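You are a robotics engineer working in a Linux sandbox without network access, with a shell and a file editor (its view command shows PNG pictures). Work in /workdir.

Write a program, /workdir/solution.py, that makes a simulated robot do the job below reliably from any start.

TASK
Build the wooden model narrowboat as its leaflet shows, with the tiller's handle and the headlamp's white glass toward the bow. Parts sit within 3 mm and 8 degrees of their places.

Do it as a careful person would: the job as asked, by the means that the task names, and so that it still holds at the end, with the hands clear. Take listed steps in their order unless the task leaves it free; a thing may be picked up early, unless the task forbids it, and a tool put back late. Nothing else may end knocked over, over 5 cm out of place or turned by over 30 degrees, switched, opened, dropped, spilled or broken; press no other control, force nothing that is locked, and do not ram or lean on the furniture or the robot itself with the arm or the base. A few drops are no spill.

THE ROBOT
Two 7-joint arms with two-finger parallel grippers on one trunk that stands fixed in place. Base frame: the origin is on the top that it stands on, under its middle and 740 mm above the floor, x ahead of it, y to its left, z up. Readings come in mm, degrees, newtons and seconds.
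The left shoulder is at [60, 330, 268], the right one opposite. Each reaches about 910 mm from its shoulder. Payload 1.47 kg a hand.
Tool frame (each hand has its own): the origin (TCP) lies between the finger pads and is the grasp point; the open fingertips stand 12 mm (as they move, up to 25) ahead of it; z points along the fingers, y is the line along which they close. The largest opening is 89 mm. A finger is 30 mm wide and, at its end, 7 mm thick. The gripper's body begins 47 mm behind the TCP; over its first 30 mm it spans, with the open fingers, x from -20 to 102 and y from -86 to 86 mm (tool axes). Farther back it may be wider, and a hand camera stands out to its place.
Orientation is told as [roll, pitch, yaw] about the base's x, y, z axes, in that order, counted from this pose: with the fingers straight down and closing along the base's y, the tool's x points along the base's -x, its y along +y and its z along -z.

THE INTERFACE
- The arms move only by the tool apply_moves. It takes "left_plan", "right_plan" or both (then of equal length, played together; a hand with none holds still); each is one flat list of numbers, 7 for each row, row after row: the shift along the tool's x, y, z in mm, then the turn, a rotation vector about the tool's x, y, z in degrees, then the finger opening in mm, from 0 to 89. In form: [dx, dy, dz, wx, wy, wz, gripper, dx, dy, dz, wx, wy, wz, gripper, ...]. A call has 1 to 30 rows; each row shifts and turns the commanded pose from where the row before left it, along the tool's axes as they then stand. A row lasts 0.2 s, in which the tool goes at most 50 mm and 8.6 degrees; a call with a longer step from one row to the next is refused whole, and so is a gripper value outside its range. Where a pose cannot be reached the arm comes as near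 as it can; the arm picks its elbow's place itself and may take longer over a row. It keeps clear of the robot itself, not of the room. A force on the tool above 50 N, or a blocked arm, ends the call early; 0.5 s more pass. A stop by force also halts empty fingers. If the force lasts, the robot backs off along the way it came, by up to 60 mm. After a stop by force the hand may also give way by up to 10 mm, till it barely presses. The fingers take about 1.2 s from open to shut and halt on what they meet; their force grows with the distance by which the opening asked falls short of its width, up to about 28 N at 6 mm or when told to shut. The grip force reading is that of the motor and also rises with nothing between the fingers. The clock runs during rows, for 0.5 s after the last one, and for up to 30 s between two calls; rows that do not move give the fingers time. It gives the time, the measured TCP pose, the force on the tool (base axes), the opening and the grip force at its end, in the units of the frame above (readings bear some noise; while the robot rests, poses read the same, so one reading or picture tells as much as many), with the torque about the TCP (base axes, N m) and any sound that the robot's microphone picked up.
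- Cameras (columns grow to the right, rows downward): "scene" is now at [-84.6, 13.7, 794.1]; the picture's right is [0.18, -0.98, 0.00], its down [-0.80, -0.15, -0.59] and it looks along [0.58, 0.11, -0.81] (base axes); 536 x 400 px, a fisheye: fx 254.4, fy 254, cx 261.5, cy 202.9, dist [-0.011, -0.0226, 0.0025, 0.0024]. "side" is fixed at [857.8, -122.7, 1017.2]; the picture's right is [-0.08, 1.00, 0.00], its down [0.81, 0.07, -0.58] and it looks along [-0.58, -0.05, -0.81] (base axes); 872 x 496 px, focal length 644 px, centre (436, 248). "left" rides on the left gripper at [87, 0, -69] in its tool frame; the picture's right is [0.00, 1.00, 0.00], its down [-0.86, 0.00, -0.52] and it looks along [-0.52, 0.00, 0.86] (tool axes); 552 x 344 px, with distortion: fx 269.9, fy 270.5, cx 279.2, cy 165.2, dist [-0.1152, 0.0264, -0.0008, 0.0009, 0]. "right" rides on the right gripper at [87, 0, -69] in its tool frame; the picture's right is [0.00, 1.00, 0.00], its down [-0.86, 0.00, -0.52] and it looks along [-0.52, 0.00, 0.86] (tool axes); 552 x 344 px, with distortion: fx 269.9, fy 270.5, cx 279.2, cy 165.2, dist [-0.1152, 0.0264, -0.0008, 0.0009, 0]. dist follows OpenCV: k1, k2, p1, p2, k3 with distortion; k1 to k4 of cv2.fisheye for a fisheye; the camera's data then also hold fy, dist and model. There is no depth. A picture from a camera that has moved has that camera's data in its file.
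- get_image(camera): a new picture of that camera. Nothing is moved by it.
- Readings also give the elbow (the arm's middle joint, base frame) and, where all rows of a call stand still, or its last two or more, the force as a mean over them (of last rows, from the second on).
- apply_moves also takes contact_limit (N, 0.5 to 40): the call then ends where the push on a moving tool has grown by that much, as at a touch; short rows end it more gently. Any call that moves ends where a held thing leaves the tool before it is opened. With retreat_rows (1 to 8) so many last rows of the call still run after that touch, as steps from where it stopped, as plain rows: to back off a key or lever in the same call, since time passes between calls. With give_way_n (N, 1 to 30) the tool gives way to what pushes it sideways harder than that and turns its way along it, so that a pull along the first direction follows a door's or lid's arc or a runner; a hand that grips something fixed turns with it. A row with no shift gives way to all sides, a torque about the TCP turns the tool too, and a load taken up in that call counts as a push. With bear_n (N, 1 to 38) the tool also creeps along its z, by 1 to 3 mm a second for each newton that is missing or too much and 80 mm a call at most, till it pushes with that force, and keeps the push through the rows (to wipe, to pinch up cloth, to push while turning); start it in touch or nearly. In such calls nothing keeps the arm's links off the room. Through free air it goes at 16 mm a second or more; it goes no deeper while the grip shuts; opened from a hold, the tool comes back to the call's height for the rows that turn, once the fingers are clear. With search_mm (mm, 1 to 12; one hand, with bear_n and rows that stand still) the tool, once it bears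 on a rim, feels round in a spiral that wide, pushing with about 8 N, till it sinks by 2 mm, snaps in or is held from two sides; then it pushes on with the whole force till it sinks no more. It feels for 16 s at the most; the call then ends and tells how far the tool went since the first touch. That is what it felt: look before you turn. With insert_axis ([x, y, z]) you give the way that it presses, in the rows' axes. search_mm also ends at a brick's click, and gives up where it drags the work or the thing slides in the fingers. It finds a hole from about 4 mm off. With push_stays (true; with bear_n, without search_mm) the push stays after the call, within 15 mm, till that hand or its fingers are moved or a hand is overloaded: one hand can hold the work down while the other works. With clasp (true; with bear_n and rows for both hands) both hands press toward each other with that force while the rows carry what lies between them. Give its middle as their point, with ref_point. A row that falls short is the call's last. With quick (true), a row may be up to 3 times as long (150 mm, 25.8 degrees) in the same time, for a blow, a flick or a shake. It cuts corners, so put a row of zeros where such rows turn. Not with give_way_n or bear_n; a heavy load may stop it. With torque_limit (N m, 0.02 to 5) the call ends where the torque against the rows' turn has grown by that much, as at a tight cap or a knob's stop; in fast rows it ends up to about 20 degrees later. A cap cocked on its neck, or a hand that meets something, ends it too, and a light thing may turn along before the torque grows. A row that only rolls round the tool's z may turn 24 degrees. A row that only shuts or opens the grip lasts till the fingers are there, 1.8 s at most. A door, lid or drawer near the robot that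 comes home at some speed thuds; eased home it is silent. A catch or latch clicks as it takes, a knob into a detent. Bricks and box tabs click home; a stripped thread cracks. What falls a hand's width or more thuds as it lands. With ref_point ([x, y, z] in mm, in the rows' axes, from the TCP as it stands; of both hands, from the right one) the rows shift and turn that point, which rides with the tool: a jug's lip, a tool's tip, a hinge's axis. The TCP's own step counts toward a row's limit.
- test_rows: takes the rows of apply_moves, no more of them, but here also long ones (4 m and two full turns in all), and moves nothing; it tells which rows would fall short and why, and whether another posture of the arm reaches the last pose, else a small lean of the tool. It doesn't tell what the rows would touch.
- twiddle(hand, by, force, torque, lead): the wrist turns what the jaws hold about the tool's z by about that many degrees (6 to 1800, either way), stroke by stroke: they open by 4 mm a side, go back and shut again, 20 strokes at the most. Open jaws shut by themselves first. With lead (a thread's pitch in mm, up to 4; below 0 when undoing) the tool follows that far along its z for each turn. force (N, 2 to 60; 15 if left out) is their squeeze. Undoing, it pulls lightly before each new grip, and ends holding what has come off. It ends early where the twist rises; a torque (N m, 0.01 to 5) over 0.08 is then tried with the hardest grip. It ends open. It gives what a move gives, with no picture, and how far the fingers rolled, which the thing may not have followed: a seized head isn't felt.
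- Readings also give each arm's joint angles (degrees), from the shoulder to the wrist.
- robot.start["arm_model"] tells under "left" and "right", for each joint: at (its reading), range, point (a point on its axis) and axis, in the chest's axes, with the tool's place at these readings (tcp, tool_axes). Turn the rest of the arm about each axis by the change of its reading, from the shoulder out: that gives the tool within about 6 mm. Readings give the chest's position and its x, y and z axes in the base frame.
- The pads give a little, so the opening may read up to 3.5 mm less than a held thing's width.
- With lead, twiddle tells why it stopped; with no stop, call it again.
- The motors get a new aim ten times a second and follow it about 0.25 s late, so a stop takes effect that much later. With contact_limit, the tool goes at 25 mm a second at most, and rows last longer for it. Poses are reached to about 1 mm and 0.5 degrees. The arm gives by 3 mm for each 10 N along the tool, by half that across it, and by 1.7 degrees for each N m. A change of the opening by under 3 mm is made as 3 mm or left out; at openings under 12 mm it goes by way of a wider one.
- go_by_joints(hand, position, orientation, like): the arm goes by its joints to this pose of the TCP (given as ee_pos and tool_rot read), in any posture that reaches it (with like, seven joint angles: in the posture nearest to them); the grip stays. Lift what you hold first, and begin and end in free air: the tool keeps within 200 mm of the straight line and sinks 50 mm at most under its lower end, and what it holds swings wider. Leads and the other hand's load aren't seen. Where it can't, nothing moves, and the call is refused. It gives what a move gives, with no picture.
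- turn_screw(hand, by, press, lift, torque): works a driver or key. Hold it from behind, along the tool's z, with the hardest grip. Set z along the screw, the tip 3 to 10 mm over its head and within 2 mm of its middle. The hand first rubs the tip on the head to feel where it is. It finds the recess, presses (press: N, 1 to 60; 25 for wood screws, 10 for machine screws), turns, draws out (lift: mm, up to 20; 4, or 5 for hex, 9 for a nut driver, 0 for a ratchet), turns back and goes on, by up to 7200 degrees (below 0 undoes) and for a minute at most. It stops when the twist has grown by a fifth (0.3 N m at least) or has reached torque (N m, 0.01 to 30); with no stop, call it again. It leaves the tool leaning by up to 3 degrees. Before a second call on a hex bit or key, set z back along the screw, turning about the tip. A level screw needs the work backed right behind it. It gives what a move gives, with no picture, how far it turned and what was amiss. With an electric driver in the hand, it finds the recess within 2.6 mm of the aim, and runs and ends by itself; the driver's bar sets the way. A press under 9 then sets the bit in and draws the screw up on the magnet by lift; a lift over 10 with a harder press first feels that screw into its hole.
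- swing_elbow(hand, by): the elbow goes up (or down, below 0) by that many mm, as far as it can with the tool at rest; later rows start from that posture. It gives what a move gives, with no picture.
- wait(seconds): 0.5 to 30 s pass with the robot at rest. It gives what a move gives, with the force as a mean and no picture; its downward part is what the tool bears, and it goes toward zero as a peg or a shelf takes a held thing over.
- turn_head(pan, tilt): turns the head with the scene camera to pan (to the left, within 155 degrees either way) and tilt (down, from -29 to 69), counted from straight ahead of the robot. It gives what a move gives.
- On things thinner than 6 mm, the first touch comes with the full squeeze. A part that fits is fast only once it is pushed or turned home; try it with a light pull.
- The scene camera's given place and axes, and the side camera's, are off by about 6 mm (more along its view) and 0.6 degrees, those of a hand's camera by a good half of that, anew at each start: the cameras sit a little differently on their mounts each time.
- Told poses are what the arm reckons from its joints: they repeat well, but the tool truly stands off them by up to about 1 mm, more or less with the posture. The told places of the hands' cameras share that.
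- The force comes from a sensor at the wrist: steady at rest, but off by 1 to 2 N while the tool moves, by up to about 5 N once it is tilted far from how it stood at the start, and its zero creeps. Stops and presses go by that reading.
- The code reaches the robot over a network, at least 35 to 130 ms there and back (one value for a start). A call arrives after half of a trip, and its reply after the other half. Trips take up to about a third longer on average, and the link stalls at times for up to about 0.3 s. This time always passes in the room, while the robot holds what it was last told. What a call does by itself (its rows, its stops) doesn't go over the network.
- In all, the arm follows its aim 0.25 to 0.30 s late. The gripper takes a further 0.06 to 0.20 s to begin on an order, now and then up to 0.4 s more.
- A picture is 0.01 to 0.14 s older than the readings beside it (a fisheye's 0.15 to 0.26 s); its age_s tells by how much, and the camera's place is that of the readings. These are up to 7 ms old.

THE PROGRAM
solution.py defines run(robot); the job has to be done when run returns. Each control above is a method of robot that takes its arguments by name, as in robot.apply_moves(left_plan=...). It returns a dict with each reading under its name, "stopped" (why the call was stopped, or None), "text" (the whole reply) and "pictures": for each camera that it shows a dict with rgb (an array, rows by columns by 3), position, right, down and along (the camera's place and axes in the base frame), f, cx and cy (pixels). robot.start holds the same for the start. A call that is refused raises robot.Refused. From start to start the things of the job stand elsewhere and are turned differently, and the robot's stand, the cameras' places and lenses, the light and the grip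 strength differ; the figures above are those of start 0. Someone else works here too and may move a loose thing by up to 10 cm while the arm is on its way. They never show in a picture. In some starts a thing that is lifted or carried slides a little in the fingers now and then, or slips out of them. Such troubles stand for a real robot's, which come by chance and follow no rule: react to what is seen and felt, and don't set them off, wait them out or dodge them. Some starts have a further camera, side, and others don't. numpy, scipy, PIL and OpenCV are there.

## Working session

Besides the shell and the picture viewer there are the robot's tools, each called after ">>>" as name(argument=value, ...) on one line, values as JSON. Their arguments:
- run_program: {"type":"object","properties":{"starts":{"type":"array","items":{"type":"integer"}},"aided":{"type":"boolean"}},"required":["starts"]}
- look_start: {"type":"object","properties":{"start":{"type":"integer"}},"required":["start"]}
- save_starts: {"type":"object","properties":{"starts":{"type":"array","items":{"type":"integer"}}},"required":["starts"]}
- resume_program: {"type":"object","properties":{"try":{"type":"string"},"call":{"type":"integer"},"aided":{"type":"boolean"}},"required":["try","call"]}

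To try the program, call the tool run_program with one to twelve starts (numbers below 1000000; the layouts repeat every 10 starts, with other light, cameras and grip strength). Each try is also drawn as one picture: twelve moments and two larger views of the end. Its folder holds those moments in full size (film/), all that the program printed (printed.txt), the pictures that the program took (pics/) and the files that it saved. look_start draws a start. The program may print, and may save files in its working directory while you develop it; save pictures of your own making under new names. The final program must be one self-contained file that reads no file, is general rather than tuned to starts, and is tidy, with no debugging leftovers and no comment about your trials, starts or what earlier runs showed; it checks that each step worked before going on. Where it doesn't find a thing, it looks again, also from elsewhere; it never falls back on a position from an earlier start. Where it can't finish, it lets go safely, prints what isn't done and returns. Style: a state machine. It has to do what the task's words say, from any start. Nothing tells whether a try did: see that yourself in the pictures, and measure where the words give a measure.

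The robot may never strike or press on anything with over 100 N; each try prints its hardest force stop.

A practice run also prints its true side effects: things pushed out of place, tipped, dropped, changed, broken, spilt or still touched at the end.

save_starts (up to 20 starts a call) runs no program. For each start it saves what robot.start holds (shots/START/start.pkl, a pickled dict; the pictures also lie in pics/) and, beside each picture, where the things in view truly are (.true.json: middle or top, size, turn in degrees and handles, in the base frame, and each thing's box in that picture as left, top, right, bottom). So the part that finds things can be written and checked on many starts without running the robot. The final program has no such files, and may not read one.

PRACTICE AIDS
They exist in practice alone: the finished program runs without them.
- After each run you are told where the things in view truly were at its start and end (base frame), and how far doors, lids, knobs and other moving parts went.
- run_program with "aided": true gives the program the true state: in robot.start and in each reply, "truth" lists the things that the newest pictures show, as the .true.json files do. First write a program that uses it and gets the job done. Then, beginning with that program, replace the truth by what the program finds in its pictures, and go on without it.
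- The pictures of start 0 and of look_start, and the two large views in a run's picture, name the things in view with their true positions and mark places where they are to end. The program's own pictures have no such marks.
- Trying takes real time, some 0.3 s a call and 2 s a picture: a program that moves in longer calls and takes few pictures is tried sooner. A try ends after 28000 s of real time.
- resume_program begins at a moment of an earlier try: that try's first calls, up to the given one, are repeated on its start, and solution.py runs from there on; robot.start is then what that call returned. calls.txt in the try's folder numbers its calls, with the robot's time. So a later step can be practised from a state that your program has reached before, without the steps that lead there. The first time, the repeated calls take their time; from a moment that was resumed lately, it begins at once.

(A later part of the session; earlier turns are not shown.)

```bash
cd /workdir; cat src/d_body.py src/e_motion.py
```

```text
# ---------------------------------------------------------------- the robot's body

HANDS = ("left", "right")
WIDEST = 89.0
PAD_HALF_WIDTH, PAD_LENGTH = 15.0, 38.0
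CAMERA_PLACE, CAMERA_AXIS = np.array([87.0, 0, -69]), unit([-0.52, 0, 0.855])


def tip_reach(opening):
    """How far the fingertips stand ahead of the TCP: they swing on 55 mm links."""
    return np.sqrt(55.0 ** 2 - (opening / 2 - 9.0) ** 2) - 30.0


def slab(xs, ys, z):
    return [(xs[0], ys[0], z), (xs[1], ys[0], z), (xs[1], ys[1], z), (xs[0], ys[1], z)]


@functools.cache
def finger_solids(opening):
    gap, tip, flare, solids = opening / 2, tip_reach(opening), min(52, 57 - 0.17 * opening), []
    for side in (-1, 1):
        def out(a, b):
            return side * (gap + a), side * (gap + b)

        solids += [box((-15, 15), out(0, 7), (tip - 42, tip), BLACK),
                   box((-9, 9), out(0, 13.5), (tip - 42, tip - 10), BLACK),
                   Solid(slab((-16, 16), out(0, 17), tip - 39), slab((-16, 16), out(-8, 26), tip - 72), BLACK),
                   Solid(slab((-8, 8), out(5, 20), tip - 46), slab((-8, 8), out(5, flare), tip - 66), BLACK),
                   box((-8, 8), out(5, flare), (tip - 92, tip - 66), BLACK)]
    return solids


PALM_SOLIDS = [Solid(slab((-22, 22), (-53, 53), -47), slab((-38, 38), (-50, 50), -150), WHITE),
               box((70, 106), (-15, 15), (-100, -58), BLACK), box((38, 85), (-7, 7), (-125, -85), BLACK)]


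def surface_points(solids, step):
    """Points on the faces of four-cornered solids, about `step` apart."""
    points = []
    for solid in solids:
        low, high = solid.low, solid.high
        spans = np.linalg.norm([low[1] - low[0], low[3] - low[0], high[0] - low[0]], axis=1)
        shares = np.stack(np.meshgrid(*[np.linspace(0, 1, int(s / step) + 2) for s in spans]), -1).reshape(-1, 3)
        u, v, w = np.hsplit(shares[((shares == 0) | (shares == 1)).any(1)], 3)
        a, b = (ring[0] + u * (ring[1] - ring[0]) + v * (ring[3] - ring[0]) for ring in (low, high))
        points.append(a + w * (b - a))
    return np.vstack(points)


@functools.cache
def hand_points(opening, step=5.0):
    """Points on the fingers' blades and on the rest of the hand, in the tool frame."""
    solids = finger_solids(opening)
    blades = [s for i, s in enumerate(solids) if i % 5 < 2]
    links = [s for i, s in enumerate(solids) if i % 5 >= 2]
    return surface_points(blades, step), surface_points(links + PALM_SOLIDS, 2.6 * step)


def hand_outline(opening, load=()):
    """A few points that stand for the hand and what it carries, in the tool frame."""
    return np.vstack([*hand_points(round(opening), 14.0), np.reshape(load, (-1, 3))])


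def trunk_solids():
    """The arms' columns with their plugs, and the post that carries the head."""
    post = Solid(slab((-18, 18), (-18, 18), 100), slab((-145, -105), (-18, 18), 760), BLACK)
    solids = rod(50, 0, 80, GREY) + [box((-125, 72), (-32, 32), (78, 108), BLACK), post,
                                     box((-170, -40), (-60, 60), (720, 900), BLACK)]
    for y in (-330, 330):
        column = rod(64, 0, 14, WHITE) + rod(47, 14, 270, WHITE) + [box((-110, 0), (-30, 30), (0, 55), WHITE)]
        solids += moved(column, frame((60, y, 0)))
    return solids


TRUNK = trunk_solids()


class Chain:
    """Kinematics of one arm, and balls that fill its links."""

    UPPER_ARM, FOREARM, WRIST = slice(0, 7), slice(7, 18), slice(18, None)
    RADII = np.array([50.0] * 10 + [42] * 6 + [36] * 2 + [44] * 2 + [42] * 4)
    EASY_RANGES = np.array([(-175, 175), (-75, 105), (-110, 110), (0, 180), (-140, 140), (-50, 175), (-175, 175)])

    def __init__(self, start, hand):
        model, chest = start["arm_model"][hand], np.array(start["chest position"])
        self.zero, self.limits = np.array(model["at"]), np.clip(Chain.EASY_RANGES, *np.hsplit(np.array(model["range"]), 2))
        self.points, self.axes = np.array(model["point"]) + chest, unit(model["axis"])
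        self.tool = frame(np.array(model["tcp"]) + chest, np.array(model["tool_axes"]).T)
        self.cross = np.array([np.cross(np.eye(3), axis) for axis in self.axes])
        self.mirror = 1 if hand == "right" else -1
        self.seeds = np.random.default_rng(0).uniform(
            [-120, -60, -40, 50, -120, -40, -175], [120, 50, 40, 170, 120, 120, 175], (24, 7))

    def forward(self, joints):
        """Tool poses, and each joint's point and axis, for rows of joint angles."""
        angles = np.radians(np.atleast_2d(joints) - self.zero)[:, :, None, None]
        turns = np.eye(3) + np.sin(angles) * self.cross + (1 - np.cos(angles)) * (self.cross @ self.cross)
        count = len(angles)
        rotation, shift = np.tile(np.eye(3), (count, 1, 1)), np.zeros((count, 3))
        points, axes = np.empty((2, count, 7, 3))
        for j in range(7):
            points[:, j], axes[:, j] = rotation @ self.points[j] + shift, rotation @ self.axes[j]
            rotation = rotation @ turns[:, j]
            shift = points[:, j] - rotation @ self.points[j]
        tools = np.tile(np.eye(4), (count, 1, 1))
        tools[:, :3, :3], tools[:, :3, 3] = rotation @ self.tool[:3, :3], rotation @ self.tool[:3, 3] + shift
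        return tools, points, axes

    def solve(self, goal, seeds, elbow=None, rounds=30):
        """Postures at `goal` from each seed, and which of them are good; `elbow` draws joint 3."""
        joints = np.array(np.atleast_2d(seeds), float)
        for left in range(rounds, 0, -1):
            tools, points, axes = self.forward(joints)
            turns = Rotation.from_matrix(goal[..., :3, :3] @ tools[:, :3, :3].transpose(0, 2, 1))
            miss = np.c_[(goal[..., :3, 3] - tools[:, :3, 3]) / 200, turns.as_rotvec()]
            rates = np.concatenate([np.cross(axes, tools[:, None, :3, 3] - points) / 200, axes], 2)
            back = rates @ np.linalg.inv(rates.transpose(0, 2, 1) @ rates + 1e-3 * np.eye(6))
            pull = np.zeros_like(joints)
            if elbow is not None and left > 6:
                pull[:, 2] = np.radians(elbow - joints[:, 2]) * 0.6
            step = pull + (back @ (miss - (pull[:, None] @ rates)[:, 0])[..., None])[..., 0]
            joints += np.degrees(step * np.minimum(1, 0.6 / (abs(step).max(1, keepdims=True) + 1e-9)))
            if elbow is not None:
                joints[:, ::2] = (joints[:, ::2] + 180) % 360 - 180
                joints[:, 3] = np.clip(joints[:, 3], 25, 190)
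        return joints, (np.linalg.norm(miss, axis=1) < 4e-3) & (self.slack(joints) > 2.5)

    def slack(self, joints):
        return np.minimum(joints - self.limits[:, 0], self.limits[:, 1] - joints).min(-1)

    def awkwardness(self, joints):
        near_end = np.clip(18 - np.minimum(joints - self.limits[:, 0], self.limits[:, 1] - joints), 0, None)
        return (0.5 * abs(joints[..., 2]) + 0.15 * abs(joints[..., 4]) + 4 * near_end.sum(-1)
                + 1.5 * np.clip(15 - joints[..., 5], 0, 60) + 2 * np.clip(45 - joints[..., 3], 0, None))

    def balls(self, joints):
        """Tool poses and the centres of the balls, for rows of joint angles."""
        tools, p, a = self.forward(joints)
        shoulder, upper, elbow, wrist = p[:, 1], p[:, 2], p[:, 3], p[:, 4]
        along = unit(np.sign(((wrist - elbow) * a[:, 4]).sum(1))[:, None] * a[:, 4])
        back = [tools[:, :3, 3] - d * tools[:, :3, 2] for d in (160, 200, 240, 262)]
        a = a * self.mirror
        centres = [shoulder + (upper - shoulder) * t for t in (0, 0.25, 0.5, 0.75, 1)]
        centres += [shoulder + a[:, 1] * 72, shoulder + a[:, 1] * 65 + (upper - shoulder) * 0.3]
        centres += [elbow + a[:, 3] * d for d in (-60, 0, 55)] + [wrist - along * 305 - a[:, 3] * 55]
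        centres += [wrist - along * d for d in (290, 240, 190, 140, 50)]
        centres += [wrist - along * d - a[:, 5] * e for d, e in ((110, 45), (55, 72))]
        centres += [wrist - a[:, 5] * d for d in (0, 72)] + back
        return tools, np.stack(centres, 1)


# ---------------------------------------------------------------- motion

FAR = 60.0  # clearances beyond this are not told apart
CRUISE = 62.0  # the height that clears a loose part wherever it lies
LONGEST_LEG = np.array([50, 50, 60, 60, 90, 70, 200])  # for each joint, in one move by the joints
GIVE = np.array([0.15, 0.15, 0.3])  # how far a newton pushes the tool along its axes
PARK_JOINTS = np.array([-168.0, 12, 0, 40, 0, 128, 0])  # leans an idle arm back, away from the table


class Trouble(Exception):
    """A step did not work out."""


def clearance(solids, points, limit=FAR, table=0.0):
    """Each point's distance from the table and the solids, up to `limit`."""
    spots = points.reshape(-1, 3)
    least = np.minimum(spots[:, 2] - table, limit)
    low, high = spots.min(0) - limit, spots.max(0) + limit
    for solid in solids:
        if (solid.most > low).all() and (solid.least < high).all():
            near = np.flatnonzero(((spots > solid.least - limit) & (spots < solid.most + limit)).all(1))
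            from_ball = np.linalg.norm(spots[near] - solid.centre, axis=1) - solid.radius
            least[near] = np.minimum(least[near], np.maximum(solid.clearance(spots[near]), from_ball))
    return least.reshape(points.shape[:-1])


def ball_gaps(a, radii_a, b, radii_b):
    """For each row, the least gap between balls a and balls b."""
    squares = (a * a).sum(-1)[:, :, None] + (b * b).sum(-1)[:, None] - 2 * a @ b.transpose(0, 2, 1)
    return (np.sqrt(np.maximum(squares, 0)) - np.reshape(radii_a, (-1, 1)) - radii_b).min((1, 2))


def tool_pose(position, roll_pitch_yaw):
    return frame(position, Rotation.from_euler("xyz", roll_pitch_yaw, degrees=True).as_matrix() @ FINGERS_DOWN)


def between(a, b, share):
    return frame(a[:3, 3] + share * (b[:3, 3] - a[:3, 3]),
                 (a @ turn(share * rotvec_of(inverse(a) @ b)))[:3, :3])


class Arm:
    """One arm: its readings, its straight moves, and its planned moves through the room."""

    def __init__(self, robot, hand, readings):
        self.robot, self.hand, self.readings = robot, hand, readings
        self.chain = Chain(robot.start, hand)
        self.mate = None
        self.side = 1 if hand == "left" else -1
        self.park_pose = self.chain.forward(PARK_JOINTS)[0][0]
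        self.column = np.array([(*self.chain.points[0, :2], height) for height in range(10, 211, 50)])
        self.taken_as_parked = False
        self.aim = self.pose
        self.grip = WIDEST
        self.load = ()
        self.random = np.random.default_rng(1)

    def reading(self, name):
        return np.array(self.readings[f"{self.hand}_{name}"], float)

    @property
    def pose(self):
        return tool_pose(self.reading("ee_pos"), self.reading("tool_rot"))

    @property
    def joints(self):
        return self.reading("joint angles")

    @property
    def opening(self):
        return float(self.reading("opening"))

    @property
    def force(self):
        return self.reading("contact_force")

    @property
    def outline(self):
        return hand_outline(self.opening, self.load)

    def bulk(self):
        """Balls that fill the arm and its hand as they stand."""
        tools, centres = self.chain.balls(PARK_JOINTS if self.taken_as_parked else self.joints)
        hand = carry(tools[0], [(0, 45, -65), (0, -45, -65), (0, 35, -10), (0, -35, -10), (0, 0, -115), (85, 0, -80)])
        return np.vstack([centres[0], hand, self.column]), np.r_[Chain.RADII, 45, 45, 36, 36, 55, 30, [50] * 5]

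    # -- what is possible

    def link_room(self, joints, solids, outline):
        """For rows of joint angles, the links' room from the things, and the arm's room from the robot."""
        tools, balls = self.chain.balls(joints)
        hand = outline @ tools[:, :3, :3].transpose(0, 2, 1) + tools[:, None, :3, 3]
        radii, upper, fore, wrist = Chain.RADII, Chain.UPPER_ARM, Chain.FOREARM, Chain.WRIST
        outer = slice(fore.start, None)
        mate, mate_radii = self.mate.bulk()
        gaps = [(clearance(solids + TRUNK, balls[:, outer], FAR + 50) - radii[outer]).min(1),
                clearance(TRUNK, hand, table=-np.inf).min(1),
                ball_gaps(balls, radii, mate[None], mate_radii) - 26,
                ball_gaps(hand, 0, mate[None], mate_radii) - 22,
                ball_gaps(balls[:, wrist], radii[wrist], balls[:, upper], radii[upper]) - 23,
                ball_gaps(hand, 0, balls[:, :wrist.start], radii[:wrist.start]) - 22,
                ball_gaps(balls[:, wrist], radii[wrist], self.column[None], 50) - 18,
                ball_gaps(hand, 0, self.column[None], 50) - 24]
        return np.min(gaps, axis=0)

    def margins(self, joints, solids, outline):
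        """For rows of joint angles: the links' room, the room round the hand and its load, and their height."""
        tools = self.chain.forward(joints)[0]
        points = outline @ tools[:, :3, :3].transpose(0, 2, 1) + tools[:, None, :3, 3]
        return np.c_[self.link_room(joints, solids, outline), clearance(solids, points).min(1), points[..., 2].min(1)]

    def strains(self, tools):
        """A quick guess of how awkward each of some tool poses is."""
        x, y = (tools[:, :2, 3] - self.column[0, :2]).T
        seeds = np.tile([0.0, 0, 0, 110, 0, 70, 0], (len(tools), 1))
        seeds[:, 0] = self.chain.mirror * np.degrees(np.arctan2(y, x))
        joints, good = self.chain.solve(tools, seeds, np.zeros(len(tools)), 18)
        room = self.link_room(joints, [], hand_outline(40))
        return self.chain.awkwardness(joints) + 100 * ~good + 2 * np.clip(15 - room, 0, 60)

    def postures(self, poses, solids, opening=None):
        """Good postures at the first of some poses from which the others are reached too, best first."""
        near, outline = self.joints, self.outline if opening is None else hand_outline(opening)
        seeds = np.vstack([near, self.chain.seeds])
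        for elbows in (np.zeros(len(seeds)), np.resize([50.0, -50.0, 25.0, -25.0], len(seeds))):
            first, good = self.chain.solve(poses[0], seeds, elbows)
            first = first[good]
            first = first[np.unique(np.round(first / 6), axis=0, return_index=True)[1]]
            joints, cost = first, 0.05 * abs(first - near).sum(1)
            for pose in poses:
                if not len(first):
                    break
                joints, good = self.chain.solve(pose, joints, rounds=6)
                room = self.link_room(joints, solids, outline)
                good &= room > 5
                cost = cost + (self.chain.awkwardness(joints) + 4 * np.clip(22 - room, 0, None)) / len(poses)
                first, joints, cost = first[good], joints[good], cost[good]
            if len(first):
                return sorted(zip(cost, first), key=lambda pair: pair[0])
        return []

    def can_slide(self, goal, solids):
        """Whether the straight way to a pose is within reach and clear."""
        poses = np.array([between(self.pose, goal, share) for share in (0.33, 0.66, 1)])
        joints, good = self.chain.solve(poses, np.tile(self.joints, (3, 1)), rounds=8)
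        need = np.minimum((4, 12, 12), self.margins(self.joints, solids, self.outline) - 1)
        return good.all() and (self.margins(joints, solids, self.outline) > need).all()

    # -- moves

    def _call(self, control, **arguments):
        reply = control(**arguments)
        self.readings.update(reply)
        return reply["stopped"]

    def rows_to(self, goal, pace):
        shift, rotvec = goal[:3, 3] - self.aim[:3, 3], rotvec_of(inverse(self.aim) @ goal)
        count = int(min(30, max(np.linalg.norm(shift) / pace, np.linalg.norm(rotvec) / 6) + 1))
        return [[*(between(self.aim, goal, k / count)[:3, :3].T @ shift / count), *(rotvec / count), self.grip]
                for k in range(count)]

    def play(self, rows, **options):
        plan = [float(number) for row in rows for number in row]
        return self._call(self.robot.apply_moves, **{f"{self.hand}_plan": plan}, **options)

    def slide(self, goal, pace=25.0, **options):
        """Goes straight to a pose. Returns why it stopped short, or None."""
        stopped = self.play(self.rows_to(goal, pace), **options)
        miss, twist = gap_between(goal, self.pose)
        self.aim = self.pose if stopped or miss > 2 or twist > 2 else goal
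        return stopped or ("fell short" if miss > 7 or twist > 4 else None)

    def settle(self, goal):
        """Works off most of what is left between the measured pose and `goal`."""
        miss, twist = gap_between(goal, self.pose, (0, 0, 25))
        if miss > 0.5 or twist > 0.4:
            self.aim = between(goal, self.pose, 0.7)
            self.slide(goal)

    def relax(self, free):
        """Takes back a push that is left over; `free` is what the force reads with no push."""
        axes, push = self.pose[:3, :3], self.force - free
        self.aim = frame(-axes @ (push @ axes * GIVE)) @ self.pose
        if np.linalg.norm(push) > 3:
            self.slide(self.pose)

    def rest(self, seconds=0.5):
        self._call(self.robot.wait, seconds=seconds)

        self.grip = float(np.clip(opening, 0, WIDEST))
        self.play([[0, 0, 0, 0, 0, 0, self.grip]])

    def _leg(self, goal, posture):
        angles = Rotation.from_matrix(goal[:3, :3] @ FINGERS_DOWN).as_euler("xyz", degrees=True)
        stopped = self._call(self.robot.go_by_joints, hand=self.hand, position=goal[:3, 3].tolist(),
                             orientation=angles.tolist(), like=posture.tolist())
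        self.aim = self.pose if stopped else goal
        if stopped:
            raise Trouble(f"the {self.hand} arm was stopped on its way: {stopped}")

    def travel(self, goal, posture, solids):
        """Goes by the joints to `goal`, in about that posture. Returns whether there was a way."""
        posture = self.chain.solve(goal, posture, rounds=8)[0][0]
        for wariness in (0, 12):
            route = Router(self, self.joints, posture, solids, self.outline, wariness).route()
            if route is None:
                LOG("no route", self.hand, self.joints, posture, self.margins(np.array([self.joints, posture]), solids, self.outline))
                return False
            with contextlib.suppress(self.robot.Refused):
                for end in route:
                    count = int((abs(end - self.joints) / LONGEST_LEG).max() * (1 + wariness / 12)) + 1
                    for step in np.linspace(self.joints, end, count + 1)[1:]:
                        self._leg(goal if np.allclose(step, posture) else self.chain.forward(step)[0][0], step)
                return gap_between(goal, self.pose)[0] < 5
        return False

    def go(self, goal, solids):
        """Goes to a pose in the free, in any good posture."""
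        return any(self.travel(goal, posture, solids) for _, posture in self.postures([goal], solids)[:3])


class Router:
    """Finds postures that lead an arm clear of everything to a goal, by growing a tree of ways from each end."""

    SWEEP = np.array([1, 1, 0.7, 0.8, 0.5, 0.5, 0.3])  # how much each joint moves the hand
    SPREAD = np.array([25, 20, 15, 20, 30, 20, 40])

    def __init__(self, arm, start, goal, solids, outline, wariness=0):
        self.arm, self.ends = arm, np.array([start, goal])
        self.margins = functools.partial(arm.margins, solids=solids, outline=outline)
        self.at_ends = self.margins(self.ends)
        self.wanted = np.array([14.0 + wariness, 22, CRUISE])

    def advance(self, a, b):
        """The free postures on the straight way from a toward b, and whether they reach it."""
        steps = np.linspace(a, b, int((abs(b - a) * self.SWEEP).sum() / 3) + 2)
        away = abs(steps[:, None] - self.ends).max(2, keepdims=True)
        need = np.minimum((self.at_ends - 1.5 + away * (0.25, 0.4, 0.8)).min(1), self.wanted)
        for first in range(0, len(steps), 12):
            blocked = (self.margins(steps[first:first + 12]) < need[first:first + 12]).any(1)
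            if blocked.any():
                return steps[:first + blocked.argmax()], False
        return steps, True

    def free(self, a, b):
        return self.advance(a, b)[1]

    def grow(self, tree, target):
        """Extends a tree toward a posture. Returns the new way, or None, and whether it gets there."""
        way = min(tree, key=lambda way: (abs(way[-1] - target) * self.SWEEP).sum())
        steps, reached = self.advance(way[-1], target)
        if not reached and len(steps) < 4:
            return None, False
        tree.append(way + [steps[-1 if reached else -2]])
        return tree[-1], reached

    def shortened(self, way):
        kept, at = [], 0
        while at < len(way) - 1:
            at = next(k for k in range(len(way) - 1, at, -1) if k == at + 1 or self.free(way[at], way[k]))
            kept.append(way[at])
        return kept

    def route(self, attempts=1500):
        """The postures to pass through, the goal last; or None."""
        chain, random, (start, goal) = self.arm.chain, self.arm.random, self.ends
        if self.free(start, goal):
            return [goal]
        trees, tools = ([[start]], [[goal]]), chain.forward(self.ends)[0]
        for height in (40, 80, 130, 200):
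            for tree, posture, good in zip(trees, *chain.solve(raised(tools, height), self.ends, rounds=10)):
                if good and self.free(tree[-1][-1], posture):
                    tree.append(tree[-1] + [posture])
            if self.free(trees[0][-1][-1], trees[1][-1][-1]):
                return self.shortened(trees[0][-1] + trees[1][-1][::-1])
        for attempt in range(attempts):
            side = attempt % 2
            via = start + (goal - start) * random.random() + random.normal(0, self.SPREAD * min(1 + attempt / 80, 3))
            via = np.clip(via, chain.limits[:, 0] + 8, chain.limits[:, 1] - 8)
            if chain.forward(via)[0][0, 2, 3] < tools[:, 2, 3].max() + 120 + 2 * attempt:
                way = self.grow(trees[side], via)[0]
                rest, joined = self.grow(trees[1 - side], way[-1]) if way else (None, False)
                if joined:
                    return self.shortened((way + rest[-2::-1])[::1 - 2 * side])
        return None


def camera_pose(target, distance, bearing, elevation):
    """The tool pose from which its camera looks down at `target`, seen just clear of the fingers."""
    tool = turn(Z * bearing) @ tool_pose((0, 0, 0), (0, elevation - 53.0, 0))
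    sight = carry(turn(Z * bearing) @ turn(Y * elevation), X)
    return frame(target - distance * sight - carry(tool, CAMERA_PLACE)) @ tool
```

```bash
cd /workdir; cat src/f_bench.py
```

```text
# ---------------------------------------------------------------- the bench

WALLS = [box((-900, -520), (-1400, 1400), (0, 1500), GREY)] + [  # nothing is known about the room beyond these
    box((-900, 1400), (side * 930, side * 1400), (0, 1500), GREY) for side in (-1, 1)]
# Places to look at from high up, on a hand's own side: x, y, the bearings to try, and the elevation.
SURVEYS = (((410, 130, (0, -30), 70), (430, 400, (0, 30, -30), 73),
            (120, 480, (180, 150, -150, 120, -120), 65), (130, 130, (180, 150, -150), 70)),
           ((470, 250, (40, 70, 10), 65), (500, 0, (-20, 0), 60), (300, 560, (90, 60, 120), 70),
            (40, 460, (-150, 180, -120), 60), (60, 170, (150, 180, 120), 55), (270, 0, (-90, -60, -120), 80)))
# Views of the hull that tell how a camera sits: place along the hull, distance, bearing, elevation.
CALIBRATION = ((-130, 190, 0, 80), (-130, 170, -90, 50), (130, 190, 0, 45), (130, 170, 90, 60), (0, 260, 180, 65),
               (130, 210, 50, 75), (-130, 210, -50, 68), (0, 240, 90, 72), (0, 240, -90, 72))


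class Bench:
    """The arms, what is known to be on the table, and the looking that keeps this knowledge fresh."""

    def __init__(self, robot):
        self.robot, readings = robot, dict(robot.start)
        self.arms = [Arm(robot, hand, readings) for hand in HANDS]
        self.cameras = {arm: Camera(robot.start["pictures"][arm.hand], arm.pose) for arm in self.arms}
        for arm, mate in zip(self.arms, self.arms[::-1]):
            arm.mate = mate
        self.active = self.arms[0]
        self.fixtures = {}
        self.loose, self.built, self.holders = [], [], []
        self.seated = set()  # the steps that are done
        self.calibrated = set()

    # -- what is where

    @property
    def hull(self):
        return self.fixtures[HULL]

    def things(self, without=None):
        return [thing for thing in [*self.fixtures.values(), *self.built, *self.loose] if thing is not without]

    def missing(self):
        known = [thing.kind for thing in self.things()]
        return [kind for kind in PARTS if known.count(kind) < kind.count]

    def seat(self, step):
        _, x, z = STEPS[step]
        return self.hull.pose @ frame((x, 0, z))

    def in_seat(self, step, pose, leniency=1.0):
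        apart, askew = difference(STEPS[step][0], pose, self.seat(step))
        return apart < 2.8 * leniency and askew < 8 * leniency

    def place_boat(self, pose):
        self.fixtures[HULL] = Thing(HULL, pose)
        self.built = [Thing(STEPS[step][0], self.seat(step)) for step in sorted(self.seated)]

    def background(self):
        """Solids that stand for the leaflet and for the other people's things behind it."""
        if LEAFLET not in self.fixtures:
            return [box((385, 900), (-420, 420), (0, 275), GREY), box((600, 1200), (-450, 450), (0, 600), GREY)]
        foot, wide = self.fixtures[LEAFLET].pose, (-214, 214)
        return moved([Solid(slab((-4, 200), wide, 0), slab((148, 200), wide, 268), GREY),
                      box((200, 700), (-330, 330), (0, 600), GREY), box((145, 700), (-900, 900), (0, 50), GREY)], foot)

    def obstacles(self, without=None):
        """Coarse solids for planning the arms' ways."""
        solids = [thing.bounds for thing in self.things(without) if thing.kind is not LEAFLET]
        return solids + self.holders + self.background() + WALLS

    def surroundings(self, without=None):
        """Fine solids for planning where the fingers go."""
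        return solids_of(self.things(without)) + self.holders + self.background() + TRUNK

    # -- taking turns

    @contextlib.contextmanager
    def planning(self):
        """Within this, each arm plans as if its mate were out of the way."""
        for arm in self.arms:
            arm.taken_as_parked = True
        try:
            yield
        finally:
            for arm in self.arms:
                arm.taken_as_parked = False

    def park(self, arm):
        if gap_between(arm.pose, arm.park_pose)[0] > 10:
            solids = self.obstacles()
            if not (arm.travel(arm.park_pose, PARK_JOINTS, solids) or arm.go(arm.park_pose, solids)):
                raise Trouble(f"the {arm.hand} arm found no way to its resting place")

    def use(self, arm):
        self.park(arm.mate)
        self.active = arm

    # -- looking

    def snap(self, arm):
        arm.rest()
        picture = self.robot.get_image(camera=arm.hand)["pictures"][arm.hand]
        return View(picture, self.cameras[arm], arm.opening)

    def standpoints(self, arm, target, distance, bearings, elevation):
        """The ways in which an arm can look at a place: cost, bearing, pose and posture of each."""
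        solids, found = self.obstacles(), []
        screens = TRUNK + (self.background() if LEAFLET in self.fixtures else [])
        with self.planning():
            for bearing in bearings:
                pose = camera_pose(np.array(target, float), distance, bearing, elevation)
                eye = carry(pose, CAMERA_PLACE)
                if cast(screens, eye, unit(target - eye)[None])[0][0] < distance - 25:
                    continue
                postures = arm.postures([pose], solids, WIDEST)
                if postures and (arm.margins(postures[0][1], solids, hand_outline(WIDEST)) > (6, 16, CRUISE + 6)).all():
                    found.append((postures[0][0], bearing, pose, postures[0][1]))
        return sorted(found, key=lambda standpoint: standpoint[0])

    def view_from(self, arm, pose, posture):
        """The view from a standpoint with the fingers wide open, or None if there is no way to it."""
        self.use(arm)
        if not arm.travel(pose, posture, self.obstacles()):
            return None
        if arm.grip < WIDEST:
            arm.set_grip(WIDEST)
        return self.snap(arm)

    def look(self, arm, target, distance, bearings, elevation):
        """A list with one view of a place from the best of some bearings, or an empty one."""
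        for _, _, pose, posture in self.standpoints(arm, target, distance, bearings, elevation):
            if view := self.view_from(arm, pose, posture):
                return [view]
        return []

    def circle(self, target, distance, count, first=0):
        """Yields views of a place from well different sides, with the arm that gets round it best."""
        def spread(standpoint, taken):
            apart = min((abs((standpoint[1] - other[1] + 180) % 360 - 180) for other in taken), default=110)
            return min(apart, 110) - 0.4 * standpoint[0]

        tours = []
        for arm in self.arms:
            standpoints = []
            for farther, elevation in (0, 56), (0, 72), (40, 45), (40, 60), (85, 42), (40, 85), (85, 60), (85, 85):
                if len({bearing for cost, bearing, _, _ in standpoints if cost < 90}) < 2 * count:
                    found = self.standpoints(arm, target, distance + farther, range(first, first + 360, 30), elevation)
                    standpoints += [(cost + farther / 2, *rest) for cost, *rest in found]
            taken, worth = [], 25.0 * (arm is self.active)
            while standpoints and len(taken) < count + 2:
                best = max(range(len(standpoints)), key=lambda k: spread(standpoints[k], taken))
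                worth += max(spread(standpoints[best], taken), 5) * (len(taken) < count)
                taken.append(standpoints.pop(best))
            tours.append((worth * bool(taken), arm, sorted(taken[:count], key=lambda s: s[3][6]) + taken[count:]))
        for _, arm, tour in sorted(tours, key=lambda tour: -tour[0]):
            left = count
            for _, _, pose, posture in tour:
                if left and (view := self.view_from(arm, pose, posture)):
                    left -= 1
                    yield view
            if left < count:
                return

    def survey(self, arm, number):
        """Views of an arm's side of the table; each number of survey looks from other places."""
        views = []
        for x, y, bearings, elevation in SURVEYS[number % 2]:
            x, y, veer = np.array([x, y, 0]) + arm.random.uniform(-50, 50, 3) * (number > 1)
            views += self.look(arm, np.array([x, arm.side * y, 0]), 430, arm.side * np.add(bearings, veer), elevation)
        return views

    def find_fixtures(self, kinds, views):
        for kind in kinds:
            thing = self.fixtures.get(kind) or find_fixture(kind, views, self.things())
            if thing:
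                self.fixtures[kind] = thing

    def track_boat(self, views, level, screens=(), reaches=(7, 4.5, 3, 2, 1.5, 1.5)):
        """Fits the boat to some views, by what carries the seats on that level. False if they show it gone."""
        steps = [step for step in self.seated if not STEPS[step][0].small and (
            level < ROOF_TOP or STEPS[step][0] is ROOF)]
        guide = Shape(seated_solids(steps) + hull_solids() * (level < ROOF_TOP), 3, 10)
        screens = [*screens, *solids_of(thing for thing in self.built if thing.kind.small)]
        pose = self.hull.pose
        fit = refine(guide, flat(*pose[:2, 3], yaw_of(pose)), views,
                     stiffness((2, 2, 0.7), (0.2, 0.2, 0.6)), screens, reaches, start=pose)
        LOG("boat", fit.support, fit.points, fit.pose)
        SHOW("boat", views[-1], [(guide, fit.pose)], screens)
        if fit.support > 0.45:
            self.place_boat(fit.pose)
        return fit.support > 0.45 or fit.points < 25

    def find_boat(self, views):
        """Finds the boat anew, with what is built on it."""
        boat = Kind("boat", Shape(HULL.shape.solids + seated_solids(self.seated), 4, 3000), ())
        thing = find_fixture(boat, views, [thing for thing in self.fixtures.values() if thing.kind is not HULL])
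        if thing:
            self.place_boat(thing.pose)
        return bool(thing)

    def calibrate(self, arm):
        """Finds how a hand's camera sits on its mount, from several views of the hull."""
        views = []
        for x, distance, bearing, elevation in CALIBRATION:
            if len(views) < 5:
                bearings = arm.side * bearing + np.array([0, 25, -25])
                views += self.look(arm, carry(self.hull.pose, (x, 0, DECK)), distance, bearings, elevation)
        if len(views) < 3:
            raise Trouble(f"the {arm.hand} camera got too few views of the hull")
        level = flat(*self.hull.pose[:2, 3], yaw_of(self.hull.pose))
        fit = refine(HULL.shape, level, views, stiffness((8, 8, 0.3), (0.1, 0.1, 2)),
                     reaches=(14, 11, 9, 7, 5, 3, 2, 1.5, 1.5), calibrate=True)
        LOG("calibration", len(views), fit.support)
        if fit.support < 0.5:
            self.cameras[arm].offset = np.eye(4)
            del self.fixtures[HULL]
            raise Trouble(f"the {arm.hand} camera's views of the hull do not agree")
        self.place_boat(fit.pose)
        self.calibrated.add(arm)

    def examine(self, thing, views, level=None):
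        """The pose of a thing near where it is believed, or None. With a level, the boat is fitted there as well."""
        shape, screens = thing.kind.shape, solids_of(self.things(thing))
        if not views:
            return None
        if level is not None:
            self.track_boat(views, level, thing.solids)
        belief = stiffness(1.5, 3) + depth_belief(views[0], thing.centre, 0.3) * (len(views) == 1)
        pose = refine(shape, thing.pose, views, belief, screens, (6, 4, 2.5, 1.5, 1.5)).pose
        merit = merit_of(shape, pose, views, screens)
        LOG("examine", thing.kind, len(views), merit, difference(thing.kind, pose, thing.pose))
        SHOW("examine", views[-1], [(shape, pose)], screens)
        return pose if merit > 0.4 else None

    def astray(self):
        """Looks along the boat. Returns the steps whose fitting is not seen in its seat, each with that fitting."""
        doubtful = [step for step in sorted(self.seated) if STEPS[step][0].small]
        for x, distance, first in ((-105, 230, 0), (90, 230, 0), (-105, 190, 15), (90, 190, 15)):
            near = [step for step in doubtful if (STEPS[step][1] < 0) == (x < 0)]
            views = list(self.circle(carry(self.hull.pose, (x, 0, ROOF_LEVEL)), distance, 3, first)) if near else []
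            if views and self.track_boat(views, DECK):
                for step, thing in zip(sorted(self.seated), self.built):
                    pose = self.examine(thing, seeing(views, thing.kind, thing.pose)) if step in near else None
                    if pose is not None and self.in_seat(step, pose, 1.25):
                        doubtful.remove(step)
        return [(step, thing) for step, thing in zip(sorted(self.seated), self.built) if step in doubtful]

    def note(self, thing):
        """Takes a part as lying loose; where the roof is first seen, its rest is under it."""
        self.loose.append(thing)
        if thing.kind is ROOF and not self.holders:
            self.holders = moved(roof_rest_solids(), flat(*thing.centre[:2], yaw_of(thing.pose)))

    def inspect(self, spot, likely):
        """Looks closely at a place and notes the missing part that lies there, if one does."""
        kinds, views = [kind for kind in self.missing() if kind.small] if likely.small else [likely], []
        for view in self.circle(spot, 175 if likely.small else 170 + likely.shape.radius / 2, 3):
            views.append(view)
            remainder = Remainder(view, self.things())
            if len(views) == 1 and likely.small and all(remainder.denies(kind, spot) for kind in kinds):
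                return
        thing = identify(kinds, views, self.things(), spot) if views else None
        LOG("inspect", spot, likely, len(views), thing)
        if thing:
            self.note(thing)

    def take_stock(self, views, visits=14):
        """Notes the missing parts that some views from afar show, going close to each small or doubtful one."""
        self.find_fixtures(FIXTURES, views)
        guesses, visited = [], []
        for thing in discover([kind for kind in self.missing() if not kind.small], views, self.things()):
            if thing.merit > CERTAIN:
                self.note(thing)
            else:
                guesses.append((2 + thing.merit, thing.centre, thing.kind))
        while len(visited) < visits and self.missing():
            remainders, here = [Remainder(view, self.things()) for view in views], self.active.pose[:3, 3]
            spots = guesses + [(fit - (kind in (CHIMNEY, ROOF)) - (spot[0] > 570), spot, kind)
                               for kind in self.missing() for fit, _, _, spot in sightings(kind, remainders)]
            spots = [(fit - np.linalg.norm(spot - here) / 1500, spot, kind) for fit, spot, kind in spots
                     if kind in self.missing() and all(
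                         np.linalg.norm(spot - other) > max(25, kind.shape.radius / 2) for other, sought in visited
                         if sought is kind or (sought.small and kind.small))]
            if not spots:
                break
            visited.append(max(spots, key=lambda spot: spot[0])[1:])
            self.inspect(*visited[-1])
```

```bash
cd /workdir; cat src/g_grasp.py
```

```text
# ---------------------------------------------------------------- planning how to move a part

PAD_SETBACK = 1.4  # the pads end this far behind the fingertips
STAND_OFF, LIFT, HOVER = 55.0, 45.0, 14.0
REGRASP = 15.0  # the cost of taking a part once more
SLACK = 4.0  # room between each finger and a part that is let go


@dataclasses.dataclass(eq=False)
class Hold:
    """A way to hold a part."""
    flaw: float
    pinch: Pinch
    tool: np.ndarray  # the tool's pose in the part's frame


@dataclasses.dataclass(eq=False)
class Stop:
    """One end of a plan: where the part is, and how the arm works there."""
    cost: float
    pose: np.ndarray
    opening: float
    way: np.ndarray  # the direction in which the open fingers get clear of the part
    posture: np.ndarray = None


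@dataclasses.dataclass(eq=False)
class Plan:
    """How one arm takes a part and where it sets it down."""
    cost: float
    arm: Arm
    hold: Hold
    take: Stop
    leave: Stop
    inserted: bool  # whether the part goes into its seat, and not only to a handier place

    def tool(self, stop):
        return stop.pose @ self.hold.tool


def finger_places(pinch, axes, floors):
    """Yields how poorly and where the tool, turned to `axes` in the part's frame, can grip a pinch.

    After the best place come others, to either side of it and less deep, for where room is short.
    `floors` lists the planes, as upward direction and level, that the fingertips have to stay above.
    """
    least, most = np.array(pinch.least, float), np.array(pinch.most, float)
    middle, sides = (least + most) / 2, most - least > 1
    patch = np.stack(np.meshgrid(*map(np.linspace, least, most, np.where(sides, 27 // sides.sum() ** 2 + 2, 1))), -1)
    patch = (patch.reshape(-1, 3) - middle) @ axes
    tips = np.mgrid[-16:16.1:1, 0:1, -14:22:0.5].reshape(3, -1).T
    behind = tips[:, None, 2] - PAD_SETBACK - patch[:, 2]
    inside = np.minimum(PAD_HALF_WIDTH - abs(tips[:, None, 0] - patch[:, 0]), np.minimum(behind, PAD_LENGTH - behind))
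    covered = np.clip(inside / 3, 0, 1).mean(1)
    span = covered ** (1 / sides.sum()) * np.linalg.norm(most - least)
    half = np.array([PAD_HALF_WIDTH, pinch.width / 2 + 7, 0])
    heights = np.array([(middle + tips @ axes.T) @ up - abs(up @ axes) @ half - level for up, level in floors])
    flaws = 160 / (span + 1e-6) + 10 * (1 - covered) + 0.4 * (np.clip(4.5 - heights, 0, None) ** 2).sum(0)
    flaws[(heights.min(0) < 1) | (span < 3)] = np.inf
    flaws += 0.1 * abs(tips[:, 0]) + 0.05 * tips[:, 2]
    aside, _, deeper = (tips - tips[flaws.argmin()]).T
    for penalty, allowed in ((0, True), (14, aside >= 5), (14, aside <= -5), (14, deeper <= -10)):
        costs = np.where(allowed, flaws + penalty, np.inf)
        if costs.min() < flaws.min() + 30:
            yield costs.min(), frame(middle + axes @ (tips[costs.argmin()] - Z * tip_reach(pinch.width)), axes)


def floor_under(kind, pose):
    """The plane that a part rests on, in its own frame: upward direction and level."""
    sunk = pose[2, 2] > 0.99 and pose[2, 3] > BOARD_HEIGHT - 3
    return pose[2, :3], 0.0 if sunk else (kind.shape.corners @ pose[2, :3]).min()


def holds(pinches, floors):
    """Yields the ways to hold a part that goes from one floor to another."""
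    (up, _), (later_up, _) = floors
    for pinch in pinches:
        if abs(pinch.axis @ up) < 0.75 and abs(pinch.axis @ later_up) < 0.45:
            for side, lean in itertools.product((1, -1), range(-75, 76, 15)):
                ahead = carry(turn(pinch.axis * lean), unit(pinch.axis * (up @ pinch.axis) - up))
                if ahead @ later_up < 0.03:
                    axes = np.c_[np.cross(side * pinch.axis, ahead), side * pinch.axis, ahead]
                    for flaw, tool in finger_places(pinch, axes, floors + pinch.ledges):
                        yield Hold(5 * pinch.flaw + flaw, pinch, tool)


def rough_pinches(kind, pose):
    """Pinches from all round, square to its faces or not: good enough to bring a part into the open."""
    shape, up = kind.shape, pose[2, :3]
    half = abs(up) * np.ptp(shape.corners @ up) / 2
    for heading in range(0, 180, 15):
        axis, across = (carry(turn(Z * heading), [X, Y]) @ pose[:3, :3])
        points = shape.skin - shape.centre
        reach = points[abs(points @ across) < PAD_HALF_WIDTH + 2] @ axis
        middle = shape.centre + axis * (reach.min() + reach.max()) / 2
        if np.ptp(reach) < WIDEST - 10:
            yield Pinch(axis, np.ptp(reach), middle - half, middle + half, 8, rough=True)


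def unhandiness(tool):
    """A cost for how far a tool leans, and for how flat its camera looks at what it holds."""
    elevation = 90 - angle_between(tool[:3, :3] @ CAMERA_PLACE, Z)
    if elevation < 4 and tool[2, 3] > DECK:
        return np.inf
    return (angle_between(tool[:3, 2], -Z) / 17) ** 2 + 0.6 * max(0, 37 - elevation)


def crowding(tools, opening, solids, wanted=6.0):
    """A cost for how little room the hand has in some poses, floors aside; infinite where it would touch."""
    blades, body = hand_points(round(opening))
    hand, spare, tight = np.vstack([blades, body]), np.repeat([0, 3], [len(blades), len(body)]), []
    for tool in tools:
        points = carry(tool, hand)
        gaps = points[:, 2] - spare
        if gaps.min() < 0.5 or (gaps := clearance(solids, points, 9) - spare).min() < 0.5:
            return np.inf
        tight.append(points[gaps < wanted])
    tight = np.vstack(tight)
    return 1.5 * max(0, wanted - clearance(solids, tight + 3.5 * Z, 9).min()) ** 1.5 if len(tight) else 0.0


def along(tool, way, distances):
    return [frame(way * distance) @ tool for distance in distances]


def cheapest(choices):
    return min(filter(None, choices), key=lambda choice: choice.cost, default=None)


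class Site:
    """Poses of a part, all with the same side up, any of which will do as one end of a plan."""

    def __init__(self, shape, poses, judge):
        self.poses, self.stops = poses, {}
        solids = functools.cache(lambda k: moved(shape.solids, poses[k]))
        self.judge = functools.cache(lambda k, hold: judge(poses[k], solids(k), hold))


class Planner:
    """Finds the handiest way to bring a loose part to its seat, or else to where that is possible."""

    def __init__(self, bench, thing, seat, barred):
        self.bench, self.kind, self.barred = bench, thing.kind, barred
        self.pose = rested(thing.kind, thing.pose)
        self.solids, self.coarse = bench.surroundings(thing), bench.obstacles(thing)
        self.seat = self.target([seat @ spin for spin in self.kind.turns])
        # A square peg also goes in askew, and its part can then be taken again from above.
        self.askew = [self.target([seat @ spin]) for spin in QUARTERS[1:] if self.kind in (TILLER, LAMP)]
        # A bow board that lies flat is stood on its peg, high enough for a level hand, and then taken from above.
        self.podiums = [self.target([bench.hull.pose @ flat(x, 0, heading, level + 9) for heading in range(0, 360, 15)])
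                        for x, level in ((145, DECK), (48, ROOF_TOP))
                        if self.kind is BOW_BOARD and any(part.centre[2] > level for part in bench.built)]
        self.reseating = functools.cache(lambda site: self.best(self.source(site.poses[0]), self.seat, patience=1))
        self.known_holds = {}

    def taking(self, pose, own, hold):
        """The Stop for taking the part, whose solids are `own`, and the tool poses that it needs; or None."""
        tool, width = pose @ hold.tool, hold.pinch.width
        path = along(tool, -tool[:3, 2], (0, 18, 36, STAND_OFF))
        for spare, penalty in ((7.5, 0), (4, 6)):
            opening = min(width + 2 * spare, WIDEST)
            cost = penalty + crowding(path, opening, self.solids + own, min(spare, 6))
            if cost < np.inf and (cost := cost + crowding(along(tool, Z, (0, 15, 30)), width, self.solids, 4)) < np.inf:
                return Stop(cost, pose, opening, -tool[:3, 2]), [path[-1], tool, raised(tool, LIFT)]
        return None

    def leaving(self, pose, own, hold):
        """The same for setting the part down."""
        tool, opening = pose @ hold.tool, hold.pinch.width + 2 * SLACK
        cost = crowding(along(tool, Z, (0, 12, 25)), hold.pinch.width, self.solids)
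        for way in (unit(Z - tool[:3, 2]), -tool[:3, 2], Z) if cost < np.inf else ():
            path = along(tool, way, (0, 10, 22, 36, STAND_OFF))
            stop = Stop(cost + crowding(path, opening, self.solids + own, 3.5), pose, opening, way)
            if stop.cost < np.inf:
                return stop, [raised(tool, LIFT), tool, path[-1]]
        return None

    def alike(self, pose):
        """The pose, and the others that an upright round part cannot be told from."""
        upright = self.kind.folds == ROUND and abs(pose[2, 2]) > 0.9999
        return [pose @ spin for spin in self.kind.turns] if upright else [pose]

    def source(self, pose, rough=False):
        return Site(self.kind.shape, [pose] if rough else self.alike(pose), self.taking)

    def target(self, poses):
        return Site(self.kind.shape, poses, self.leaving)

    def stops(self, arm, site, hold, most, postures):
        """Yields stops at up to so many poses of a site, the likeliest first, in up to so many postures each."""
        tools, tries = np.array(site.poses) @ hold.tool, most + 8
        for k in np.argsort(arm.strains(tools)) if len(tools) > 2 else range(len(tools)):
            barred = any(who is arm and max(gap_between(tools[k], other)) < 8 for who, other in self.barred)
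            if most and tries and not barred and site.judge(k, hold):
                stop, path = site.judge(k, hold)
                found = arm.postures(path, self.coarse, stop.opening)[:postures]
                most, tries = most - bool(found), tries - 1
                for cost, posture in found:
                    yield dataclasses.replace(stop, cost=stop.cost + 0.25 * cost, posture=posture)

    def options(self, source, target, pinches):
        """The holds for going from one site to another, each with its least cost, cheapest first."""
        start, end = source.poses[0], target.poses[0]
        floors = floor_under(self.kind, start), floor_under(self.kind, end)
        headroom = round(min(floors[0][1] + start[2, 3], 20))  # beside a narrow support, the fingers can go lower
        key = len(pinches), headroom, tuple(np.hstack([*floors[0], *floors[1]]).round(2))
        if key not in self.known_holds:
            self.known_holds[key] = list(holds(pinches, floors))
            if headroom > 8 and start[2, 2] < 0.99:
                self.known_holds[key] += holds(pinches, ((floors[0][0], floors[0][1] - headroom), floors[1]))
        options = [(hold.flaw + unhandiness(start @ hold.tool) + unhandiness(end @ hold.tool), hold)
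                   for hold in self.known_holds[key]]
        return sorted((option for option in options if option[0] < np.inf), key=lambda option: option[0])

    def best(self, source, target, pinches=None, patience=4):
        """The best plan from one site to another, or None."""
        plans = []
        for least, hold in self.options(source, target, pinches or self.kind.pinches):
            if len(plans) >= patience or any(plan.cost < least + 10 for plan in plans):
                break
            for arm in self.bench.arms:
                key = arm, hold
                for site in source, target:
                    if key not in site.stops and all(end.stops.get(key, True) for end in (source, target)):
                        site.stops[key] = cheapest(self.stops(arm, site, hold, 2, 1))
                take, leave = source.stops.get(key), target.stops.get(key)
                if take and leave:
                    cost = least + take.cost + leave.cost + 2 * (arm is not self.bench.active)
                    plans.append(Plan(cost, arm, hold, take, leave, target in (self.seat, *self.askew)))
        return cheapest(plans)

    def onto_boat(self, pose, patience):
        """The best plan from a pose to the seat, or failing that to where it is upright on the boat; or None."""
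        source = self.source(pose)
        plan = self.best(source, self.seat, patience=patience)
        if plan or pose[2, 2] > 0.99:
            return plan
        return cheapest(dataclasses.replace(plan, cost=plan.cost + REGRASP + self.reseating(site).cost)
                        for site in self.askew + self.podiums
                        if self.reseating(site) and (plan := self.best(source, site, patience=patience)))

    def clearings(self):
        """Open places on the table, the roomiest and handiest first."""
        spots = np.mgrid[120:481:15, -315:316:15, 8:9].reshape(3, -1).T.astype(float)
        room = np.minimum(clearance(self.coarse + TRUNK, spots, 150, -np.inf),
                          clearance(self.bench.background(), spots + 70 * Z, 150, -np.inf))
        columns = np.min([np.linalg.norm(spots - arm.column[0], axis=1) for arm in self.bench.arms], axis=0)
        distance = np.linalg.norm(spots - self.pose[:3, 3], axis=1)
        worth = np.minimum(room, 110) + 0.4 * np.minimum(columns, 290) - 0.03 * distance
        worth[room < self.kind.shape.radius + 14] = -np.inf
        for _ in range(4):
            if worth.max() > -np.inf:
                spot = spots[worth.argmax()]
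                yield spot * [1, 1, 0]
                worth[np.linalg.norm(spots - spot, axis=1) < 110] = -np.inf

    def shifts(self):
        """Yields ways to put the part down elsewhere: its site now, the pinches, and the side that it comes to."""
        kind, sides = self.kind, [Thing(self.kind, rest).pose for rest in self.kind.stands]
        tilts = [min(angle_between(carry(spin, side[2, :3]), self.pose[2, :3]) for spin in kind.turns)
                 for side in sides]
        same = kind.grounded(self.pose) if min(tilts) < 1 else sides[np.argmin(tilts)]
        source = self.source(self.pose)
        yield source, kind.pinches, same
        yield from ((source, kind.pinches, side) for side, tilt in zip(sides, tilts) if tilt > min(tilts))
        yield self.source(self.pose, rough=True), list(rough_pinches(kind, self.pose)), same

    def detour(self):
        """A plan that brings the part to where it can be seated from, or at least into the open; or None."""
        fallback = None
        for source, pinches, side in self.shifts():
            side = frame(-carry(side, self.kind.shape.centre) * [1, 1, 0]) @ side
            for spot in self.clearings():
                poses = [flat(*spot[:2], heading) @ side for heading in range(0, 360, 30)]
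                plan = self.best(source, self.target(poses), pinches, 1)
                if not plan:
                    continue
                fallback = fallback or dataclasses.replace(plan, cost=np.inf)
                sequels = [(sequel.cost, pose) for pose in poses if (sequel := self.onto_boat(pose, 1))]
                for more in (12, 60) if sequels else ():
                    least = min(cost for cost, _ in sequels)
                    handy = self.target([pose for cost, pose in sequels if cost < least + more])
                    if plan := self.best(source, handy, pinches):
                        return dataclasses.replace(plan, cost=plan.cost + REGRASP + least)
        return fallback

    def shorten(self, plan):
        """Chooses the plan's ends so that the part is carried a short way. Returns whether there is a way."""
        arm, hold = plan.arm, plan.hold
        sites = (self.source(plan.take.pose, hold.pinch.rough),
                 self.target([plan.leave.pose @ spin for spin in self.kind.turns[:ROUND if plan.inserted else 1]]))
        ends = [[stop, *self.stops(arm, site, hold, 10, 3)] for stop, site in zip((plan.take, plan.leave), sites)]

        def effort(pair):
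            return pair[0].cost + pair[1].cost + 0.1 * Router.SWEEP @ abs(pair[0].posture - pair[1].posture)

        plan.take, plan.leave = min(itertools.product(*ends), key=effort)
        lifted = arm.chain.solve(raised(plan.tool(plan.take), LIFT), plan.take.posture, rounds=8)[0][0]
        hand = hand_outline(hold.pinch.width, carry(inverse(hold.tool), self.kind.shape.edge[::4]))
        return Router(arm, lifted, plan.leave.posture, self.coarse, hand).route(200) is not None

    def plan(self):
        with self.bench.planning():
            for _ in range(4):
                plan = self.onto_boat(self.pose, 4)
                if not plan or plan.cost > 130:
                    plan = cheapest([plan, self.detour()])
                if not plan or self.shorten(plan):
                    return plan
                self.barred.append((plan.arm, plan.tool(plan.leave)))
                for site in self.seat, *self.askew, *self.podiums:
                    site.stops.clear()
        return None
```

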